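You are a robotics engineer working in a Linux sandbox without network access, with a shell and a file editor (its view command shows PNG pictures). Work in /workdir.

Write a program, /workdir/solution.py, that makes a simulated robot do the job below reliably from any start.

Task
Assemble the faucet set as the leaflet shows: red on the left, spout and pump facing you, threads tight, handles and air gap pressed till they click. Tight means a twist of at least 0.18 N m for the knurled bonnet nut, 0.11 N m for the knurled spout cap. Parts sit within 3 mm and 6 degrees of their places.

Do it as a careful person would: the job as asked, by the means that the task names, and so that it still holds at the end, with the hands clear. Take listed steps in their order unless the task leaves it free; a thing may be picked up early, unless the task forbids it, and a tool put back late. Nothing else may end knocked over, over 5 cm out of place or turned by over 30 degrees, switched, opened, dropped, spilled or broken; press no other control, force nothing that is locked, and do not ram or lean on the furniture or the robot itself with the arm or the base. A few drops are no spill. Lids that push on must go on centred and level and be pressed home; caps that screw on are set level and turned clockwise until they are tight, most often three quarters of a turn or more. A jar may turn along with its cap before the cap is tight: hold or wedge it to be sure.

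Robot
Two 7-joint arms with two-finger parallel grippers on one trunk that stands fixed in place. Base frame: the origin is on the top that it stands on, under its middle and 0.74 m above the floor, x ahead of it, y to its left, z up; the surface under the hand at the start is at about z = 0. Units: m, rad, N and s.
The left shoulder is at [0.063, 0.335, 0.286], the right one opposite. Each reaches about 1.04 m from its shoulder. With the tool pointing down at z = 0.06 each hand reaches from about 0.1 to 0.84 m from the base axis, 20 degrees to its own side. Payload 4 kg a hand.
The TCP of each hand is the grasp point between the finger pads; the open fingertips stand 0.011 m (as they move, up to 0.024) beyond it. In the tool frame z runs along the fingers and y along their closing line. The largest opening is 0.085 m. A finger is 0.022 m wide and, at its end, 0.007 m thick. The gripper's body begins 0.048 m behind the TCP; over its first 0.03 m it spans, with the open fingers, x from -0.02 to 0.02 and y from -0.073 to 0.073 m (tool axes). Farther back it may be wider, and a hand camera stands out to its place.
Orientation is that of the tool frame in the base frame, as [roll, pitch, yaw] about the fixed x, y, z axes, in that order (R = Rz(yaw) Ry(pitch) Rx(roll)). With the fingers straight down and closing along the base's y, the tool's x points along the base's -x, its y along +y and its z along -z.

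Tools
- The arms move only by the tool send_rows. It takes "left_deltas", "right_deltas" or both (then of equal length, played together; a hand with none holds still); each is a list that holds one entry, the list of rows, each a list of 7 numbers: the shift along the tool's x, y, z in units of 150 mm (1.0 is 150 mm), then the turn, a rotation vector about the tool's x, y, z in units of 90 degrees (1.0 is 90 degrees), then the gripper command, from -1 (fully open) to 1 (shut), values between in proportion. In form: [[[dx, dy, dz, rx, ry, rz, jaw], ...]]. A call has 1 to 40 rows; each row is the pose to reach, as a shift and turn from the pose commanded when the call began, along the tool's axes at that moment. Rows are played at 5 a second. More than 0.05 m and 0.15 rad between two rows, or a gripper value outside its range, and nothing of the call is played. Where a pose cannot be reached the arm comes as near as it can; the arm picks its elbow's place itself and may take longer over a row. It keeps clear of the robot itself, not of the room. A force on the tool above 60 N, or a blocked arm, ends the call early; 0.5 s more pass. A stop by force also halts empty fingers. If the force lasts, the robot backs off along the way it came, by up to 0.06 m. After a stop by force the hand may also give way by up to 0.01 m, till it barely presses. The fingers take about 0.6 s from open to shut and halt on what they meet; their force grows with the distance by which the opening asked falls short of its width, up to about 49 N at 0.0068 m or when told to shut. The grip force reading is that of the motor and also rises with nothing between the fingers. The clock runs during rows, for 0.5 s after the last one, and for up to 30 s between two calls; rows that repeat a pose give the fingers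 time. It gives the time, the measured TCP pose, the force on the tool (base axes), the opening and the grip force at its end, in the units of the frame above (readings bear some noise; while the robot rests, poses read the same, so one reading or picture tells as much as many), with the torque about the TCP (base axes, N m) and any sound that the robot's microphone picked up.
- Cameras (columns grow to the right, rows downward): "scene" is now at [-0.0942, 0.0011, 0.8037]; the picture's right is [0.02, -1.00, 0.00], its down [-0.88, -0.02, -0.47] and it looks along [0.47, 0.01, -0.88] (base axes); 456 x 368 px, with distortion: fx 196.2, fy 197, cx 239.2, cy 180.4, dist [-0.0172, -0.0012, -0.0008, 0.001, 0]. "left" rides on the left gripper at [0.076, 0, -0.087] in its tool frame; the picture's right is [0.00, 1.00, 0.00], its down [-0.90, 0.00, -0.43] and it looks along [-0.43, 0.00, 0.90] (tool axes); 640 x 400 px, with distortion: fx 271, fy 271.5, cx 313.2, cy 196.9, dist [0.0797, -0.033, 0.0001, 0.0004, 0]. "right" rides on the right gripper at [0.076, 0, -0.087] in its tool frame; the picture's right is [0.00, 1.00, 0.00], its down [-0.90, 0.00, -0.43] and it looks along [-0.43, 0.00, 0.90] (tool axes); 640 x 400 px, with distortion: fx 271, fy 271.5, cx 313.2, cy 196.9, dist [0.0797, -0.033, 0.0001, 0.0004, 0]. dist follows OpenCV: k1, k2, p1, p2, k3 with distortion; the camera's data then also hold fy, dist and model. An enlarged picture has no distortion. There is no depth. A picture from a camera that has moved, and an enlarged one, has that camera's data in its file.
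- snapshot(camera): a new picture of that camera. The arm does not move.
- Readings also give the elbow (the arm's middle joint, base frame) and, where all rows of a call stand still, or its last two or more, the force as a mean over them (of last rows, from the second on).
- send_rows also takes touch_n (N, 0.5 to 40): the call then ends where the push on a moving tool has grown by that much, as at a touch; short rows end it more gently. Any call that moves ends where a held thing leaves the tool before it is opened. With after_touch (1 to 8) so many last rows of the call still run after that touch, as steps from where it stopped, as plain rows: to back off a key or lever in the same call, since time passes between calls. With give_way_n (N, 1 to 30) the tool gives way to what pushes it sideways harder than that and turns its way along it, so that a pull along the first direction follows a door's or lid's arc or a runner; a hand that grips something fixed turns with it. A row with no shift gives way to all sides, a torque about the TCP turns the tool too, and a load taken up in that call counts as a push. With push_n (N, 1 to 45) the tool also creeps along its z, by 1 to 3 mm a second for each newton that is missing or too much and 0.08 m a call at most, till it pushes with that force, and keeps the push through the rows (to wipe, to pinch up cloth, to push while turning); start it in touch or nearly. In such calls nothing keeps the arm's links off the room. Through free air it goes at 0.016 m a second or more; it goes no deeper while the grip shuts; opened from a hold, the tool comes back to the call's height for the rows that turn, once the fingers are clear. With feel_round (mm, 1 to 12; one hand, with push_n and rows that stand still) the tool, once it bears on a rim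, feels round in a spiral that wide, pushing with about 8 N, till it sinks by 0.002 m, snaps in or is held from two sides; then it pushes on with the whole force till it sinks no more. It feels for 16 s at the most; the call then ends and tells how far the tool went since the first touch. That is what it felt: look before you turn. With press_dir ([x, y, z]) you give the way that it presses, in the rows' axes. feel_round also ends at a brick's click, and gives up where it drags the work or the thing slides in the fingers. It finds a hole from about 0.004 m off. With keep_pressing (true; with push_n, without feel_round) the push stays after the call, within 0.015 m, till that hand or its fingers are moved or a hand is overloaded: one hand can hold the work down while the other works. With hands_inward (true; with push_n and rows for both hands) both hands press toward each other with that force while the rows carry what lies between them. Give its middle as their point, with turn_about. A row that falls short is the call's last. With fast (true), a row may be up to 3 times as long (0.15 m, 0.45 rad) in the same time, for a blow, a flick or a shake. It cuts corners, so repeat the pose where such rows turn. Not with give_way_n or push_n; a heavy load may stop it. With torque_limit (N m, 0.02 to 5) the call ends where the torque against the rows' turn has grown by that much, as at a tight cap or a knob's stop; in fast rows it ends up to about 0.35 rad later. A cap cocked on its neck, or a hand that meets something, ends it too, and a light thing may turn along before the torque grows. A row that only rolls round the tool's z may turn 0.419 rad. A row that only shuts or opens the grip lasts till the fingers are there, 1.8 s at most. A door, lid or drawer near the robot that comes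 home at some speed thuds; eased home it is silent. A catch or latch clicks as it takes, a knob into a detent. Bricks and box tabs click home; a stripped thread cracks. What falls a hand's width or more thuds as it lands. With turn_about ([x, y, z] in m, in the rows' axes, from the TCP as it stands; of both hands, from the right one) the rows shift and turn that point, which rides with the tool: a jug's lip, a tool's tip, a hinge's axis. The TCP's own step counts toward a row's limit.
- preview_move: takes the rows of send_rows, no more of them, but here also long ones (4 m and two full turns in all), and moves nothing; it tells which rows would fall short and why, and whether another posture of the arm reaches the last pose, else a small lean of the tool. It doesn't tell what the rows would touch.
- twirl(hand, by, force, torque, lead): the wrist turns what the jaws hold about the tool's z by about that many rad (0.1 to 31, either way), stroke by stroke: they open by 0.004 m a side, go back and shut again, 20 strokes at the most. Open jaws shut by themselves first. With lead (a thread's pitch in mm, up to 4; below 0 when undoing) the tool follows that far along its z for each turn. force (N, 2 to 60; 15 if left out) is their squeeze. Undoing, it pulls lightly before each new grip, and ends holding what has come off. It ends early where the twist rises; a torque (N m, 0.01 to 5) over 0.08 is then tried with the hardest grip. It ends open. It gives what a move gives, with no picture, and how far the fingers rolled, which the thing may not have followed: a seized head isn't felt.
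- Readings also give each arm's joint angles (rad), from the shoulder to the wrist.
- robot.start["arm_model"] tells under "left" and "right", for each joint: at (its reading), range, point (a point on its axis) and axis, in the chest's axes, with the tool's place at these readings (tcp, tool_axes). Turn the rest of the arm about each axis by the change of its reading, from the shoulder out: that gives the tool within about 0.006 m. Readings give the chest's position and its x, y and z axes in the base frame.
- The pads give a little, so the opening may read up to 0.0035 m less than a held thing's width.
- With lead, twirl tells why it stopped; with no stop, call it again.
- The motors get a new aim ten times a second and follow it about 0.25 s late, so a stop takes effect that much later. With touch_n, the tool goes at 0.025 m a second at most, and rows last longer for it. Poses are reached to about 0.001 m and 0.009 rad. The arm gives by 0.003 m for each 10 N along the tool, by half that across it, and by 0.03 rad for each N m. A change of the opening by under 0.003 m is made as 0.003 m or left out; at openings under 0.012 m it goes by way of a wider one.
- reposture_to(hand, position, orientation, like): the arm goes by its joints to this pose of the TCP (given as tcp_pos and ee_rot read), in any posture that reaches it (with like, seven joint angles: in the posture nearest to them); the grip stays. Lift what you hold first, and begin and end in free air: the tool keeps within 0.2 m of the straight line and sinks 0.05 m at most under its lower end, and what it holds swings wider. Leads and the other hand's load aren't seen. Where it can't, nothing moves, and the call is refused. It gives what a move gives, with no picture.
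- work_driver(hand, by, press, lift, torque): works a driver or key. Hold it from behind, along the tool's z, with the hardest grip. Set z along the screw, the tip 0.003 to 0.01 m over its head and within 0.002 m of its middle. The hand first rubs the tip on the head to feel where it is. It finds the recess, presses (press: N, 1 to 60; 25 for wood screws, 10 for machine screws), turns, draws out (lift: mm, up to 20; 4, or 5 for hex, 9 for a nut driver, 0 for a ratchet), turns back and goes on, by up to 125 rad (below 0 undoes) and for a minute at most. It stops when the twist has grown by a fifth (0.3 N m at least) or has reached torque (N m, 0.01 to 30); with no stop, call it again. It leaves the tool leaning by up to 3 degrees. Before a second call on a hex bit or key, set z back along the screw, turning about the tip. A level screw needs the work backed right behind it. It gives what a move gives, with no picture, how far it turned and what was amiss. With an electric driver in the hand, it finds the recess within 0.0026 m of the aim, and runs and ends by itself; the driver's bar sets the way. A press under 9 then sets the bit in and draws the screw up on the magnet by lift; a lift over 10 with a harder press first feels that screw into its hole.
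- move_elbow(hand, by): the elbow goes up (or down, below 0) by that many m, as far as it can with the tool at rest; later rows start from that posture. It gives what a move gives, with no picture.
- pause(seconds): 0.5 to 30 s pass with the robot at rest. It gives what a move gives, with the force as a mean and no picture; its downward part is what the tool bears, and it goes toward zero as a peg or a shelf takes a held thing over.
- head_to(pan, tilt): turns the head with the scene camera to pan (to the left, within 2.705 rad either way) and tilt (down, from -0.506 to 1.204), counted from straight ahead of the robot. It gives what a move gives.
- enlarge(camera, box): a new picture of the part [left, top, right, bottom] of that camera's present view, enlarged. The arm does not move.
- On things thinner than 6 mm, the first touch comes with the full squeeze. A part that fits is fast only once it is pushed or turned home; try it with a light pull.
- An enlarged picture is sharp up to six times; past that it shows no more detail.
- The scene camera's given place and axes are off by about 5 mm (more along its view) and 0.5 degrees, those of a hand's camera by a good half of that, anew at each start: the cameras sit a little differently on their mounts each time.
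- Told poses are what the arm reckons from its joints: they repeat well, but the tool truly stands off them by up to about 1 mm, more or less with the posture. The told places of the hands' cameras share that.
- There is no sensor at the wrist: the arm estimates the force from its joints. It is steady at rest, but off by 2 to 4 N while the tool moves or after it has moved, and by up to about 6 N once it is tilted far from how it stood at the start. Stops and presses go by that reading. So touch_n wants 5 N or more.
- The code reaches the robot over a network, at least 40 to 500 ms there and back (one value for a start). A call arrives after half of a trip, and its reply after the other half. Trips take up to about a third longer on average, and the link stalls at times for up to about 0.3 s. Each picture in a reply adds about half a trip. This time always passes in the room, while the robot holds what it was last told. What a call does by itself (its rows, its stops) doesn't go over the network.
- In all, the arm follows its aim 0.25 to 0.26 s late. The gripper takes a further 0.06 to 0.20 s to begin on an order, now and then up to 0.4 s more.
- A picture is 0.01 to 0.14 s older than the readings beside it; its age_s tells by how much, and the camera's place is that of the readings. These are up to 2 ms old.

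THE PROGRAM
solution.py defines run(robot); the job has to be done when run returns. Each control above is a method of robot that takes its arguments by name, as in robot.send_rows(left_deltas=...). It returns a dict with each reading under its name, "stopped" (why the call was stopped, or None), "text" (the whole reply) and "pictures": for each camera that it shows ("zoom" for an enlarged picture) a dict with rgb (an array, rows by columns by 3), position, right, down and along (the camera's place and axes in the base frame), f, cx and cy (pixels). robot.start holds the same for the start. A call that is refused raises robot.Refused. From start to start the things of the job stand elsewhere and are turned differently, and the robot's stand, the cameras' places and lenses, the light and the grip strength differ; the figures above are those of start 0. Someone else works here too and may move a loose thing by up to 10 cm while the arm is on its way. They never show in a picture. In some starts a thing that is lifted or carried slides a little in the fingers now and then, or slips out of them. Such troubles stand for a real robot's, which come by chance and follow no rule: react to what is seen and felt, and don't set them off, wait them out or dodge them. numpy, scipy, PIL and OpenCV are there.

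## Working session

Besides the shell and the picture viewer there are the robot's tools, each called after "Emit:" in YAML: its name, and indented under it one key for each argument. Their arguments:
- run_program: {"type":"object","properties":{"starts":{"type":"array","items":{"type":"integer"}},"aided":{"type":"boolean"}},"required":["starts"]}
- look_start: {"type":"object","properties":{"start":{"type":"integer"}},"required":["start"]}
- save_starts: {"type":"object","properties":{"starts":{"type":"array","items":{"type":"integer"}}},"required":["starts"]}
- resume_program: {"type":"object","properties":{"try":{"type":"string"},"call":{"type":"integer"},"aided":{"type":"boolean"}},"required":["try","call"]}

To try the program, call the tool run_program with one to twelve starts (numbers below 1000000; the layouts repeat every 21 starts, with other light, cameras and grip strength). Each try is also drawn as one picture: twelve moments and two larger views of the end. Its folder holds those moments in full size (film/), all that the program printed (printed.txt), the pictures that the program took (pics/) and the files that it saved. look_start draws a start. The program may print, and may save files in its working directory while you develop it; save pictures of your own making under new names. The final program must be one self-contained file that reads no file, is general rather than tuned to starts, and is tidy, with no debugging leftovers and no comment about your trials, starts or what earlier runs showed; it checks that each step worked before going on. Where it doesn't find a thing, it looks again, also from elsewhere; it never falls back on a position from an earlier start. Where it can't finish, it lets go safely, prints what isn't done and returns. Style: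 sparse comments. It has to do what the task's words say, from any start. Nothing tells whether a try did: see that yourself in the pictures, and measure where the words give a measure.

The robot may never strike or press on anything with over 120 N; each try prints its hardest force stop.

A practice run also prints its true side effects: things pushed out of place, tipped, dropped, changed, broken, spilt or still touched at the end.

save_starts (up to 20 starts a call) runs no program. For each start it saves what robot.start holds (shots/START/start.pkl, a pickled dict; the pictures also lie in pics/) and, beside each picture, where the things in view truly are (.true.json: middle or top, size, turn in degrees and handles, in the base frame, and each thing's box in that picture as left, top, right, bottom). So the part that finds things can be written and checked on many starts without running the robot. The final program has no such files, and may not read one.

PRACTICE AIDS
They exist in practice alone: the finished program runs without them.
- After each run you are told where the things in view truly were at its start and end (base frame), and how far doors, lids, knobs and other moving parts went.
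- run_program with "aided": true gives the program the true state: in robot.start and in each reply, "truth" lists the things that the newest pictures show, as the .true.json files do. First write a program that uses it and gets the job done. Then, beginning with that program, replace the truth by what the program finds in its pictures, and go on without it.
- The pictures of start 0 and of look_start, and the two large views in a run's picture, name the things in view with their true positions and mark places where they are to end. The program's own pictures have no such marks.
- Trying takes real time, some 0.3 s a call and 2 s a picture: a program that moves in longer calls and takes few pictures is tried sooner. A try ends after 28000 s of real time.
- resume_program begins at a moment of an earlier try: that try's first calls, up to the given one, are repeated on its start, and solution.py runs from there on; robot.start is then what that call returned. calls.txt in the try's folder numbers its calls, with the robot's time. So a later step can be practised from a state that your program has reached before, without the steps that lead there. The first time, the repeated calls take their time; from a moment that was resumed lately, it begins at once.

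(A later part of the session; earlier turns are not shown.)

```bash
cd /workdir && cat src/70_fitter*; cat dev/drop.py dev/trace.py dev/t6.py dev/truth.py
```

```text
# ---------------------------------------------------------------- the job

PITCH = 1.5


class Fitter(Worker):
    def __init__(self, robot):
        super().__init__(robot)
        self.done = []
        self.aimed = None       # the arm and tool pose of the present attempt

    def approach(self, part):
        """Brings a hand close over the part, looking as it goes, until a plan fits what it sees."""
        bench = self.bench
        for _ in range(6):
            if part.pose is None:
                self.seek(part)
            move = bench.plan(part)
            if move.cost == np.inf:
                self.spot(self.overlook(part.middle * [1, 1, 0], 0.36), part)
                continue
            arm, before, self.aimed = move.arm, part.pose, (move.arm, move.take.tool)
            self.travel(arm, move.take.hover, move.take.posture)
            if not self.spot(arm, part):
                bench.misses.append(self.aimed)
            elif move := bench.follow(move, part, before):
                before, tool = part.pose, move.take.tool
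                arm.jaws(move.take.opening)
                arm.go(shift(z=np.clip(part.points()[:, 2].max() - tool[2, 3], 0, 0.04) + 0.02) @ tool @ BACK, step=0.025)
                if not self.confirm(arm, part):
                    bench.misses.append(self.aimed)
                elif move := bench.follow(move, part, before):
                    return move
        part.refute()
        raise Trouble('there is no way to take it')

    def reach_in(self, arm, tool):
        arm.aim = arm.pose
        if not arm.feel(tool @ BACK, tool):
            raise Trouble('the fingers met something on the way down')

    def fetch(self, part):
        """Takes the part up or, where it has no room for that, pushes it to where it has more."""
        move = self.approach(part)
        arm = move.arm
        arm.jaws(move.take.opening)
        self.reach_in(arm, move.take.tool)
        if not move.width:
            start = arm.pose
            arm.feel(pose(move.slide) @ arm.aim, step=0.003, force=12)
            part.pose = pose((arm.pose - start)[:3, 3] - unit(move.slide) * 0.006) @ part.pose
            arm.line(pose(-unit(move.slide) * 0.004) @ arm.aim, step=0.004)
            arm.go(arm.aim @ BACK, step=0.012)
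            return move
        if abs(arm.jaws(0) - move.width) > 0.0045:
            raise Trouble('the fingers did not get it')
        across = (inv(arm.pose) @ move.take.tool)[1, 3]
        arm.load, arm.held, arm.shown = part, shift(y=-across) @ inv(arm.pose) @ part.pose, None
        arm.go(shift(z=0.004) @ arm.aim, step=0.004)
        if move.slide.any() and not arm.feel(pose(move.slide) @ arm.aim, force=12):
            raise Trouble('it is caught under the deck')
        arm.go(shift(z=0.035) @ arm.aim, step=0.012)
        self.sight_load(arm)
        return move

    def carry(self, arm, goals, rise):
        """Takes the load over the best of the goals; gives that goal and the opening to let go with."""
        put = self.bench.put(arm, self.bench.relief(arm.load), inv(arm.held), arm.width, goals, rise)
        if put.cost == np.inf:
            raise Trouble('it cannot be put there as it sits in the fingers')
        self.aimed, hover = (arm, put.tool), at_height(put.tool, put.hover[2, 3])
        q = arm.links.inverse(hover, put.posture, 1.0)[0]
        self.travel(arm, *((put.hover, put.posture) if q is None else (hover, q)))
        return put.tool @ arm.held, put.opening

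    def release(self, arm, opening):
        part, arm.load = arm.load, None
        if part:
            part.pose = arm.pose @ arm.held
        arm.jaws(opening)
        arm.line(arm.aim @ BACK, step=0.012)

    def lay_down(self, arm):
        part = arm.load
        for _ in range(3):
            planned = arm.held
            goal, opening = self.carry(arm, self.bench.layings(part, self.bench.relief(part), planned), PUT_RISE)
            try:
                self.sight_load(arm)
            except Trouble:
                break
            if near(planned, arm.held, 0.004, 6 * DEG):
                break
        arm.feel(part.shape.standing(goal, -0.008) @ inv(arm.held), step=0.003, force=7)
        self.release(arm, opening)
        part.pose = part.settled(part.pose)

    def line_up(self, arm, part, goal):
        """Lowers the load by eye to just over its way in; gives the goal as seen, or None if the load slid."""
        planned, error = arm.held, pose()
        height = self.bench.place(part)[2, 3] + (part.entry + 6) * MM
        for doubt in (1.5, 0.6, 0.4, 0.4):
            self.sight_load(arm)
            if not near(planned, arm.held, 0.004, 6 * DEG):
                return None
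            error = self.sight_place(arm, part, error, doubt)
            above = at_height(error @ goal, height)
            if near(part.pose, above, 0.0025, 2 * DEG):
                break
            arm.go(shift(z=0.015) @ above @ inv(arm.held), step=0.02)
            arm.feel(above @ inv(arm.held))
        return error @ goal

    def peck(self, arm):
        """Sets the load down lightly round about what stops it, until it finds its way in."""
        stop = arm.pose
        for i in range(1, 28):
            aside = pose(turn(EZ, 2.4 * i)[:3, 0] * 0.00062 * np.sqrt(i + 2)) @ stop
            arm.play([at_height(arm.aim, stop[2, 3] + 0.002)] + [shift(z=up * MM) @ aside for up in (2, 2, 0, -2.4, -2.4)])
            if arm.pose[2, 3] < stop[2, 3] - 0.0009:
                return True
        return False

    def sink(self, arm, part, goal):
        """Lowers the load onto its place, giving way to what guides it; tells whether it got there."""
        home, tool = self.bench.place(part)[2, 3], goal @ inv(arm.held)
        let_fall = goal[2, 3] > home + 0.003
        slack = max(min((part.entry - part.stands_off) / 2, 6), part.sinks) * MM

        def excess():
            return (arm.pose @ arm.held)[2, 3] - max(goal[2, 3] + 0.003, home + part.stands_off * MM + slack)

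        start, calm, bottom = arm.pose, arm.force, tool[2, 3] - (0 if let_fall else 0.003)
        arm.aim, goals = start, [at_height(tool, start[2, 3] - 0.004)]
        for _ in range(6):
            if arm.feel(*goals, at_height(tool, bottom), step=0.0025, force=6) and let_fall:
                break
            before, goals = excess(), []
            arm.push(9)
            side = (arm.force - calm) * [1, 1, 0]
            if excess() <= 0:
                break
            if np.linalg.norm(side) > 3.5:
                arm.line(pose(side * 0.00015 + EZ * 0.001) @ arm.aim)
            elif excess() > before - 0.002 and not self.peck(arm):
                break
            tool = arm.aim
        self.sight_load(arm)
        if excess() > 0:
            arm.line(at_height(arm.aim, start[2, 3] + 0.01), step=0.008)
            self.sight_load(arm)
            return False
        return True

    def seat(self, arm, part):
        bench, blocked = self.bench, 0
        for _ in range(5):
            goal, opening = self.carry(arm, bench.seatings(part, bench.relief(part)), part.entry * MM + PUT_RISE)
            goal = self.line_up(arm, part, goal)
            if goal is None:
                continue
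            if self.sink(arm, part, goal):
                self.release(arm, opening)
                part.pose = self.bench.seated(part, part.stands_off * MM)
                return self.check(arm, part, part.stands_off)
            blocked += 1
            if blocked == 2:
                break
        raise Trouble('it does not go on')

    def inspect(self, arm, part, high=0.0):
        """Tells whether the part is seen to sit on its place, at most so many mm too high."""
        place = self.bench.place(part)
        for again in (False, True):
            if again:
                arm = self.overlook(part.middle, 0.24)
            view = self.look(arm, box_around(part.points(0.01), 0.008), part)
            frame = pose(place[:3, 3] + EZ * (part.middle - place[:3, 3]))
            trials = [(part.pose, spreads(1.5, 1.5, 1.5, 0.7, 0.7, 3)), (part.pose, spreads(4, 4, 4, 5, 5, 8))]
            trials += [(shift(z=rise) @ part.pose, spreads(4, 4, 4, 6, 6, 10)) for rise in (0.008, 0.016)]
            trials += [(part.pose @ turn(EZ, yaw * DEG), spreads(2, 2, 2, 1, 1, 10)) for yaw in (20, -20, 40, -40) if part.order]
            seen = match(view, part.shape, trials, frame, 0.12)
            off = inv(place) @ seen.pose
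            if seen.plausible() and np.less([np.hypot(*off[:2, 3]), off[2, 3], lean_of(off)],
                                          [0.006, (high + 3) * MM, 4 * DEG]).all():
                part.pose = seen.pose
                part.pose = self.bench.seated(part, high * MM)
                return True
        if seen.plausible():
            part.pose = seen.pose
        return False

    def check(self, arm, part, high=0.0):
        part.fitted = self.inspect(arm, part, high)
        if not part.fitted:
            raise Trouble('it does not sit right')

    def come_over(self, part, grips, turns=(0.0,)):
        """Brings a hand over the fitted part, for a grip with room for these turns; gives the tool's goal."""
        bench, options = self.bench, []
        relief = bench.relief(part)
        for arm, grip, S in itertools.product(self.arms, grips, part.twins):
            T = part.pose @ S @ grip.tool
            stances = [bench.stance(arm, relief, about(part.pose[:3, 3], turn(EZ, a)) @ T, grip.width, 0.08, (0.005,))
                       for a in turns]
            cost = max(stance.cost for stance in stances) + grip.cost + (arm is not self.active)
            if cost < np.inf:
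                options.append((cost + 0.2 * np.abs(stances[0].posture - arm.joints).sum(), arm, stances[0]))
        if not options:
            raise Trouble('there is no room to get at it')
        _, arm, stance = min(options, key=lambda option: option[0])
        self.aimed = arm, stance.tool
        self.travel(arm, stance.hover, stance.posture)
        error = self.sight_place(arm, part)
        arm.jaws(stance.opening)
        arm.go(shift(z=0.005) @ error @ stance.tool @ BACK, step=0.02)
        return arm, error, error @ stance.tool

    def screw(self, part, by):
        """Screws the part down or, below 0, up; tells whether it got tight and how far the fingers rolled."""
        grip = cheapest(part.grips)
        grip = dataclasses.replace(grip, tool=shift(z=0.002) @ grip.tool)
        arm, _, tool = self.come_over(part, [grip], (0, 1.0, -1.0))
        self.reach_in(arm, tool)
        rolled = 0
        for _ in range(4 if by > 0 else 1):
            arm.call('twirl', hand=arm.name, by=by, force=20, torque=part.torque * (1 if by > 0 else 3),
                     lead=np.sign(by) * PITCH)
            rolled += abs(self.cell.reading.get('fingers rolled', 0))
            if tight := 'rose to the torque' in self.cell.reading['text']:
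                break
        self.release(arm, grip.width + 0.012)
        return tight, rolled

    def tighten(self, part):
        tight, rolled = self.screw(part, 30)
        part.pose = self.bench.seated(part)
        if not tight:
            self.check(self.active, part, part.stands_off)
            raise Trouble('it does not get tight')
        if rolled < 10 and not self.inspect(self.active, part):
            self.screw(part, -22)
            part.fitted = False
            raise Trouble('it jammed on its thread')

    def press(self, part):
        tips = Grip(shift(z=part.shape.hull()[:, 2].max()) @ downward() @ shift(z=-tip_reach(0)), 0, 0, True)
        arm, _, tool = self.come_over(part, [tips])
        arm.feel(shift(z=-0.01) @ tool, step=0.003, force=7)
        for force in (30, 45):
            if not self.cell.clicked:
                arm.push(force)
        if not self.cell.clicked:
            arm.line(shift(z=-0.018) @ arm.aim, step=0.001)
        arm.aim = arm.pose
        arm.line(shift(z=0.045) @ arm.aim, step=0.015)
        arm.jaws(OPEN)
        part.pose = self.bench.seated(part)
        if not self.cell.clicked:
            self.check(arm, part, part.stands_off)
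            raise Trouble('it did not click')

    def face(self, part):
        """Swivels the part until it stands as in the leaflet; tells whether that was needed."""
        for turned in range(4):
            angle = wrap(yaw_of(self.bench.place(part)) - yaw_of(part.pose), 2 * np.pi / part.order)
            if abs(angle) < 3 * DEG:
                return turned > 0
            arm, error, tool = self.come_over(part, [grip for grip in part.grips if grip.seats], np.linspace(0, angle, 4))
            self.reach_in(arm, tool)
            width, swivel = arm.jaws(0), about(apply(error, part.pose[:3, 3]), turn(EZ, angle / 20))
            arm.play([np.linalg.matrix_power(swivel, i + 1) @ tool for i in range(20)], touch_n=15)
            part.pose = arm.pose @ inv(tool) @ part.pose
            self.release(arm, width + 0.01)
            part.pose = self.bench.seated(part, part.stands_off * MM)
            self.check(arm, part, part.stands_off)
        raise Trouble('it does not turn as the leaflet shows')

    def install(self, part):
        for _ in range(5):
            if part.fitted:
                break
            move = self.fetch(part)
            self.cell.clicked = False
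            if move.seats:
                self.seat(move.arm, part)
            elif move.width:
                self.lay_down(move.arm)
        if not part.fitted:
            raise Trouble('it cannot be taken in a way that fits')
        if part.order == 1 or part.order == 4 and not self.cell.clicked:
            self.face(part)
        if part.torque:
            self.tighten(part)
        if part.clicks and not self.cell.clicked:
            self.press(part)

    def review(self):
        """Looks the finished faucet over and turns back what has swung aside."""
        named = {part.name: part for part in self.bench.parts}
        for part in (named['spout'], named['soap pump']):
            if not self.inspect(self.overlook(part.middle, 0.24), part):
                raise Trouble(f'the {part.name} is not seen in its place')
            if self.face(part) and part is named['spout']:
                self.tighten(named['spout cap'])

    def let_go(self):
        """Frees the hand at work, laying down what it holds."""
        arm = self.active
        if arm is None:
            return
        part = arm.load
        if part and arm.width > 0.003:
            self.lay_down(arm)
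            return
        arm.load = None
        self.release(arm, min(arm.width + 0.01, OPEN))
        if part:
            self.seek(part, (arm.pose @ arm.held)[:3, 3])

    def persist(self, name, step, *arguments):
        """Tries a step until it has worked, clearing up after each failure."""
        for attempt in range(6):
            try:
                if attempt:
                    self.let_go()
                step(*arguments)
                self.done.append(name)
                return
            except Trouble as trouble:
                print(f'{name}: {trouble}')
                self.bench.misses += [self.aimed] * (self.aimed is not None)
                self.aimed = None
        raise Trouble(f'gave up on the {name}')

    def clear_hands(self):
        for arm in sorted(self.arms, key=lambda arm: arm is not self.active):
            self.park(arm)

    def work(self):
        steps = [('survey', self.survey), *[(part.name, self.install, part) for part in self.bench.parts],
                 ('last look', self.review)]
        try:
            self.persist('start', self.clear_hands)
            for step in steps:
                self.persist(*step)
        except Trouble as trouble:
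            print(f'Not done, since it {trouble}:', ', '.join(name for name, *_ in steps if name not in self.done))
            with contextlib.suppress(Trouble):
                self.let_go()
        with contextlib.suppress(Trouble):
            self.persist('end', self.clear_hands)


def run(robot):
    Fitter(robot).work()
# practice only: lets go of parts in mid-carry, to try the recovery
RNG = [None]; LEFT = {}; DROP = 0.75
_acall2 = Arm.call
def acall2(a, name, aim=None, **k):
    key = a.name + '_deltas'
    if RNG[0] is None: RNG[0] = np.random.default_rng(int(abs(a.cell.robot.start['left_tcp_pos'][0] * 1e4 + a.cell.robot.start['right_tcp_pos'][1] * 1e6)) + SALT)
    if a.load and name == 'send_rows' and set(k) == {key}:
        n = LEFT.setdefault(a.load.name, int(RNG[0].integers(3, 46)) if RNG[0].random() < DROP else 10 ** 6)
        rows = k[key][0]
        if n < len(rows):
            LEFT[a.load.name] = 10 ** 6; jaw = float(max(1 - 2 * (a.width + 0.014) / OPEN, -1))
            rows = (rows + rows[-1:] * 2)[:min(n + 3, 40)]; rows = rows[:n] + [r[:6] + [jaw] for r in rows[n:]]
            part, a.load = a.load, None
            _acall2(a, name, None, **{key: [rows]}); a.jaws(0); a.load = part
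            say('DROP', a.cell.n, part.name, 'from', apply(inv(W[0].bench.pose), (a.pose @ a.held)[:3, 3]) / MM)
            raise Lost('it slipped out of the fingers')
        LEFT[a.load.name] = n - len(rows)
    return _acall2(a, name, aim, **k)
Arm.call = acall2
W = [None]; _seek = Worker.seek
def landed(w, part):
    l = [t for t in w.cell.call('snapshot', camera='scene').get('truth') or [] if t['name'] == TN.get(part.name, part.name)]
    return [((np.array(t['centre']) - w.F) / MM, t['tilt']) for t in l]
class Skip(BaseException): pass
def seek(w, part, *a):
    try: _seek(w, part, *a)
    except Trouble: say('UNSEEN', w.cell.n, part.name, landed(w, part)); raise Skip()
Worker.seek = seek
def run(robot):
    w = W[0] = begin(robot); bad = []
    try:
        w.persist('start', w.clear_hands); w.persist('survey', w.survey)
        for part in w.bench.parts:
            try: w.persist(part.name, w.install, part)
            except (Trouble, Skip):
                bad.append(part.name); say('GAVEUP', w.cell.n, part.name, landed(w, part))
                with contextlib.suppress(Trouble, Skip): w.let_go()
                if part.pose is not None: part.fitted = True
                if len(bad) == 3: break
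        else: w.persist('last look', w.review)
        w.persist('end', w.clear_hands)
    except (Exception, Skip): say(traceback.format_exc()); print(traceback.format_exc()[-200:])
    finally: print('real %.0f sim %.0f' % (time.time() - T0, w.cell.reading['time_s']), bad)
SALT = 0
import time, pickle, sys, traceback
np.set_printoptions(precision=1, suppress=True, linewidth=200)
LOG = open('log.txt', 'w'); T0 = time.time()
def say(*a): print(*a, file=LOG, flush=True)
def extra(d):
    return ' | '.join(l[:170] for l in d['text'].split('\n') if not l.startswith(('time_s', 'left_', 'right_', 'chest', 'head pan', 'left joints', 'right joints', 'stops so far')))
_call = Cell.call
def call(s, name, **kw):
    s.n = getattr(s, 'n', 0) + 1
    d = _call(s, name, **kw); e = extra(d)
    e = e.replace('the force on the tool changed by as much as was asked', 'touch').replace("; the commanded pose now lies on the row's line, as far along as the tool got", '')
    if name == 'enlarge': s.last = d['pictures']['zoom']
    elif e and name not in ('snapshot', 'head_to') or name == 'reposture_to': say('    >', s.n, name, sys._getframe(3).f_code.co_name, sys._getframe(4).f_code.co_name, e[:330])
    return d
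Cell.call = call
def truth_of(w, part, T=None, th=None):
    T = part.pose if T is None else T
    l = [t for t in th or w.cell.reading.get('truth') or [] if t['name'] == TN.get(part.name, part.name)]
    if not l or T is None: return None, ''
    c = apply(T, true_mid(part))
    t = min(l, key=lambda t: np.linalg.norm(c - t['centre']))
    return t, 'err%s lean %.0f/%s' % ((c - t['centre']) / MM, lean_of(T) / DEG, t['tilt'])
_look = Worker.look
def look(w, arm, points, *ignored):
    v = _look(w, arm, points, *ignored); c = w.cell
    why = sys._getframe(1).f_code.co_name.replace('<listcomp>', 'survey')
    n = 'v%04d_%s' % (c.n, why); p = dict(c.last)
    cv2.imwrite(n + '.jpg', p.pop('rgb')[:, :, ::-1], [cv2.IMWRITE_JPEG_QUALITY, 97, cv2.IMWRITE_JPEG_SAMPLING_FACTOR, cv2.IMWRITE_JPEG_SAMPLING_FACTOR_444])
    p.update(cam=arm.name, tool=arm.pose, width=arm.width, truth=c.reading.get('truth'), deck=w.bench.pose, eye=v.eye, wood=c.wood[arm.name], joints=[a.joints for a in w.arms],
             parts={q.name: (q.pose, q.fitted) for q in w.bench.parts}, job=getattr(w, 'job', None), load=arm.load and arm.load.name, held=arm.held, shown=arm.shown, clutter=np.packbits([w.bench.bare, w.bench.cluttered]) if why in ('spot', 'seek') else None, ignored=[q.name for q in ignored])
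    pickle.dump(p, open(n + '.pk', 'wb'))
    return v
Worker.look = look
def traced(cls, name, after=None):
    f = getattr(cls, name)
    def g(w, *a, **k):
        M.clear(); r = f(w, *a, **k); say(w.cell.n, 't%.0f' % w.cell.reading['time_s'], name, after(w, r, *a) if after else ''); return r
    setattr(cls, name, g)
def tilt(T): return np.arccos(-T[2, 2]) / DEG
_match = match; M = []; _agree = agreement; A = [0]
def match(*a, **k): M.append(_match(*a, **k)); return M[-1]
def agreement(*a): A[0] = _agree(*a); return A[0]
def lk(): return 'like ' + ' / '.join('%.2f %.2f %.2f #%d' % (m.edge, m.colour, m.share, m.trial) for m in M[:3])
def true_at(w, part):
    t = truth_of(w, part, w.bench.place(part))[0]
    return t and 'TRUE %s yaw %s tilt %s z %s' % ((np.array(t['centre']) - w.F) / MM, t['yaw'], t['tilt'], t['foot_top_z'])
traced(Worker, 'find_deck', lambda w, r: ((w.bench.pose[:3, 3] - w.F) / MM, round(yaw_of(w.bench.pose) / DEG, 2), round(A[0], 2)))
traced(Worker, 'find_mount', lambda w, r, a: '%s %s %s %.2f' % (a.name, w.cell.mounts[a.name][:3, 3] / MM, rotvec(w.cell.mounts[a.name]) / DEG * 10, A[0]))
_sd = Worker.sight_deck
def sight_deck(w, a):
    for d in _sd(w, a): say('deck', a.name, (np.array(d[:2]) - w.F[:2]) / MM, '%.2f %.2f' % (d[2] / DEG, A[0])); yield d
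Worker.sight_deck = sight_deck
traced(Worker, 'survey', lambda w, r: ' | '.join('%s %s' % (p.name, truth_of(w, p, None, w.cell.robot.start.get('truth'))[1][3:] if p.pose is not None else 'MISSING') for p in w.bench.parts))
traced(Worker, 'confirm', lambda w, r, a, p: '%s %s %s' % (r, lk(), truth_of(w, p)[1]))
traced(Worker, 'seek', lambda w, r, p, *a: '%s %s %s' % (p.name, p.pose[:3, 3] / MM, truth_of(w, p)[1]))
traced(Worker, 'sight_place', lambda w, r, a, p, *x: 'shift %s %.2f' % (((r @ w.bench.place(p))[:3, 3] - w.bench.place(p)[:3, 3] + (w.bench.pose[:3, 3] - w.F) * w.F.any()) / MM, A[0]))
traced(Fitter, 'approach', lambda w, m, p: '%s w%.0f open %.0f tilt %.0f cost %.1f %.1f seats %s at %s slide %s' % (m.arm.name, m.width / MM, m.take.opening / MM, tilt(m.take.tool), m.cost, m.take.cost, m.seats, m.take.tool[:3, 3] / MM, m.slide / MM))
traced(Fitter, 'lay_down')
traced(Fitter, 'peck', lambda w, r, a: r)
traced(Fitter, 'screw', lambda w, r, *a: r)
traced(Fitter, 'review')
traced(Fitter, 'reach_in', lambda w, r, a, T: 'miss %s' % ((a.pose - T)[:3, 3] / MM))
traced(Fitter, 'sink', lambda w, r, a, p, g: '%s tilt %.0f off %s F %s %s' % (r, tilt(a.pose), (p.pose - g)[:3, 3] / MM, a.read('wrist_force'), true_at(w, p)))
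_insp = Fitter.inspect
def inspect(w, a, p, *x):
    M.clear(); r = None
    try: r = _insp(w, a, p, *x); return r
    finally:
        if M: off = inv(w.bench.place(p)) @ M[-1].pose; say(w.cell.n, 'inspect', r, lk(), 'off', off[:3, 3] / MM, 'lean %.1f yaw %.1f' % (lean_of(off) / DEG, yaw_of(off) / DEG), true_at(w, p))
Fitter.inspect = inspect
_sl = Worker.sight_load
def sight_load(w, a):
    h = a.held; M.clear()
    try: _sl(w, a)
    finally:
        D = a.held @ inv(h); c = apply(h, a.load.shape.hull().mean(0))
        say(w.cell.n, 'load w%.1f moved %s %s ' % (a.width / MM, (apply(D, c) - c) / MM, rotvec(D) / DEG), lk(), truth_of(w, a.load)[1])
Worker.sight_load = sight_load
_acall = Arm.call
def acall(a, name, aim=None, **k):
    before = a.pose
    try: return _acall(a, name, aim, **k)
    finally:
        if name == 'twirl' or 'push_n' in k or ('touch_n' in k and sys._getframe(4).f_code.co_name in ('sink', 'press')):
            say('   ', 'twirl' if name == 'twirl' else 'push' if 'push_n' in k else 'feel', 'went', (a.pose - before)[:3, 3] / MM, 'tip %.1f' % ((a.pose[2, 3] - tip_reach(max(a.width, 0))) / MM),
                'foot %.1f' % ((a.pose @ a.held)[2, 3] / MM) if a.load else '', 'F', a.read('wrist_force'), a.read('wrist_torque') * 100)
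Arm.call = acall
_inst = Fitter.install
def install(w, part):
    w.job = part.name; say('=====', part.name, 'real %.0f' % (time.time() - T0))
    try: _inst(w, part)
    except Trouble as e: say('!!!!!', w.cell.n, part.name, e); raise
Fitter.install = install
def begin(robot):
    w = Fitter(robot); w.F = np.zeros(3)
    if robot.start.get('truth'): w.F = true_parts([], robot.start['truth'])[:3, 3]
    return w

_persist = Fitter.persist
def persist(w, name, step, *a):
    def guarded(*a):
        try: return step(*a)
        except Trouble: raise
        except Exception: say(traceback.format_exc()); print('BUG', traceback.format_exc()[-200:]); raise Trouble('bug')
    return _persist(w, name, guarded, *a)
Fitter.persist = persist
def run(robot):
    w = begin(robot)
    try: w.work()
    except Exception: say(traceback.format_exc()); print(traceback.format_exc()[-300:])
    finally: print('real %.0f sim %.0f' % (time.time() - T0, w.cell.reading['time_s']), [p.name for p in w.bench.parts if not p.fitted])
TN = {'spout': 'swivel spout', 'spout cap': 'knurled spout cap', 'hot handle': 'hot faucet handle', 'cold handle': 'cold faucet handle', 'pump collar': 'soap pump collar', 'hot bonnet nut': 'knurled bonnet nut', 'cold bonnet nut': 'knurled bonnet nut'}
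def true_mid(part):
    P = part.shape.skin[:, :3]
    return {'spout': np.array([0.082, 0, 0.048]), 'soap pump': np.array([0.0305, 0, 0.0545])}.get(part.name, (P.min(0) + P.max(0)) / 2)
def true_pose(part, t):
    yaw = t['yaw'] * DEG
    if part.name == 'spout': R = turn(EZ, yaw - np.pi / 2) @ turn(EY, t['tilt'] * DEG)
    elif part.name == 'soap pump': R = turn(EZ, yaw - np.pi / 2) if t['tilt'] < 45 else turn(EZ, yaw + np.pi) @ turn(EY, 7.5 * DEG) @ turn(EX, -np.pi / 2)
    else: R = turn(EZ, yaw)
    return pose(t['centre']) @ R @ pose(-true_mid(part))
def true_parts(parts, things):
    for part in parts:
        l = sorted([t for t in things if t['name'] == TN.get(part.name, part.name)], key=lambda t: -t['centre'][1] * part.place[0])
        if l and not (part.name == 'cold bonnet nut' and len(l) == 1): part.pose = true_pose(part, l[0])
    sp = [t for t in things if t['name'] == 'swivel spout'][0]['centre']
    return shift(round(sp[0] - 0.071, 3), sp[1] + 0.385)
```

```bash
cd /workdir; cat tmp/lg.sh; cat dev/off.py; cat tmp/v9.py
```

```text
#!/bin/bash
# lg.sh run from to : compact log lines between call numbers
awk -v a=$2 -v b=$3 '{n=($1==">"||$1=="!!!!!")?$2:$1; if(n~/^[0-9]+$/)c=n+0; if(c>=a&&c<=b)print}' runs/$1/log.txt | sed -E 's/ t[0-9]+ / /; s/send_rows play //; s/; the commanded pose.*//; s/ +/ /g; s/\[ /[/g' | grep -vE "${4:-XXXX}" | cut -c1-${5:-150}
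"""offline helpers"""
import glob,pickle,time,sys,os,json
for _f in sorted(glob.glob('/workdir/src/*.py')): exec(compile(open(_f).read(),_f,'exec'))
exec(open('/workdir/dev/truth.py').read())
np.set_printoptions(precision=2,suppress=True,linewidth=200)
def pic(n):
    n=n[:-3] if n.endswith('.pk') else n
    p=pickle.load(open(n+'.pk','rb')); p['rgb']=cv2.imread(n+('.png' if os.path.exists(n+'.png') else '.jpg'))[:,:,::-1].copy(); return p
def vpic(run,n): return pic(glob.glob('/workdir/runs/%s/v%04d_*.pk'%(run,n))[0])
class Rb: Refused=KeyError
def world(run,p=None):
    r=Rb(); r.start=pickle.load(open('/workdir/shots/%d/start.pkl'%(int(run.split('start')[1])%21),'rb')); w=Fitter(r)
    if p is not None: restore(w,p)
    return w
def restore(w,p):
    w.bench.pose=p['deck']
    for q in w.bench.parts: q.pose,q.fitted=p['parts'][q.name]
    if p.get('clutter') is not None: w.bench.bare,w.bench.cluttered=np.unpackbits(p['clutter']).reshape(2,*CELLS)>0
    for a,j in zip(w.arms,p['joints']): w.cell.reading[a.name+'_joint angles']=j
def named(w,n): return [q for q in w.bench.parts if q.name==n][0]
def view_of(w,p):
    v=View(p,p['eye'],p['wood']); v.robot=v.depths([(finger_shape(p['width']),p['tool']),(limb_shape(600),pose()),*w.arms[0].limbs,*w.arms[1].limbs])
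    t=v.depths(w.bench.things(*[named(w,n) for n in p['ignored']])); k=2*int(.003*v.f/max(v.eye[2,3]-.05,.12))+1
    v.front=np.min([v.robot,t,cv2.erode(t,np.ones((k,k),np.uint8))+.01],axis=0); return v
def draw(view,rgb,items,k=1,crop=None):
    im=cv2.resize(rgb[:,:,::-1],None,fx=k,fy=k,interpolation=cv2.INTER_CUBIC) if k!=1 else rgb[:,:,::-1].copy()
    allp=[]
    for it in items:
        sh,T=it[:2]; col=it[2] if len(it)>2 else (255,0,255)
        P,N=view.edges(sh,T,view.depths([(sh,T)]))
        uv=(view.project(P)[0]+.5)*k; allp.append(uv)
        for u,v in uv.astype(int): cv2.circle(im,(u,v),0 if k<2 else 1,col,-1)
    if crop and len(np.vstack(allp)):
        uv=np.vstack(allp); c=(uv.min(0)+uv.max(0))/2; h=max(uv.max(0)-uv.min(0))*.6+4
        im=cv2.resize(cv2.getRectSubPix(im,(int(2*h),int(2*h)),tuple(map(float,c))),(crop,crop),interpolation=cv2.INTER_AREA)
    return im
def sheet(ims,cols,f='tmp/a.png'):
    H=max(i.shape[0] for i in ims);W=max(i.shape[1] for i in ims)
    ims=[np.pad(i,((0,H-i.shape[0]),(0,W-i.shape[1]),(0,0))) for i in ims]; ims+=[ims[0]*0]*(-len(ims)%cols)
    cv2.imwrite(f,np.vstack([np.hstack(ims[i:i+cols]) for i in range(0,len(ims),cols)]))
def label(im,t): 
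    im=np.ascontiguousarray(im); cv2.putText(im,t,(2,12),0,.42,(0,0,0),3); cv2.putText(im,t,(2,12),0,.42,(0,255,255),1); return im
exec(open('dev/off.py').read())
# replay notes up to call n and draw the relief: v9.py run n run n
def replay(run,n):
    w=world(run)
    fs=[f for f in sorted(glob.glob(f'runs/{run}/v*.pk')) if int(f.split('/v')[1][:4])<=n]
    last=pic(fs[-1])
    sv=[pic(f) for f in fs if 'survey' in f]; first=[pic(f) for f in fs if 'confirm' in f][0]
    for p in sv:
        restore(w,p); v=view_of(w,p); restore(w,first); w.bench.note(v)
    for f in fs:
        if '_spot' in f or '_seek' in f: p=pic(f); restore(w,p); w.bench.note(view_of(w,p))
    restore(w,last); return w,last
def hm(w,c=None,h=150):
    top=w.bench.relief().top; im=cv2.applyColorMap((np.sqrt(top/.36)*255).astype(np.uint8),cv2.COLORMAP_TURBO)
    im[(top==0)&~w.bench.bare]=(90,90,90)
    if c is None: return im[::-1,::-1][50:560,130:870].copy()
    i,j=cells(c); return cv2.resize(cv2.getRectSubPix(im,(2*h,2*h),(float(j),float(i)))[::-1,::-1],(500,500),interpolation=0)
if __name__=='__main__' and sys.argv[0].endswith('v9.py'):
    ims=[]
    for run,n in zip(sys.argv[1::2],sys.argv[2::2]):
        w,p=replay(run,int(n)); part=named(w,p['job'])
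        ims.append(label(hm(w,part.middle,110),run))
        f=[f for f in sorted(glob.glob(f'runs/{run}/v*_spot.pk')) if int(f.split('/v')[1][:4])<=int(n)][-1]
        ims.append(pic(f)['rgb'][:,:,::-1])
    sheet(ims,2)
```

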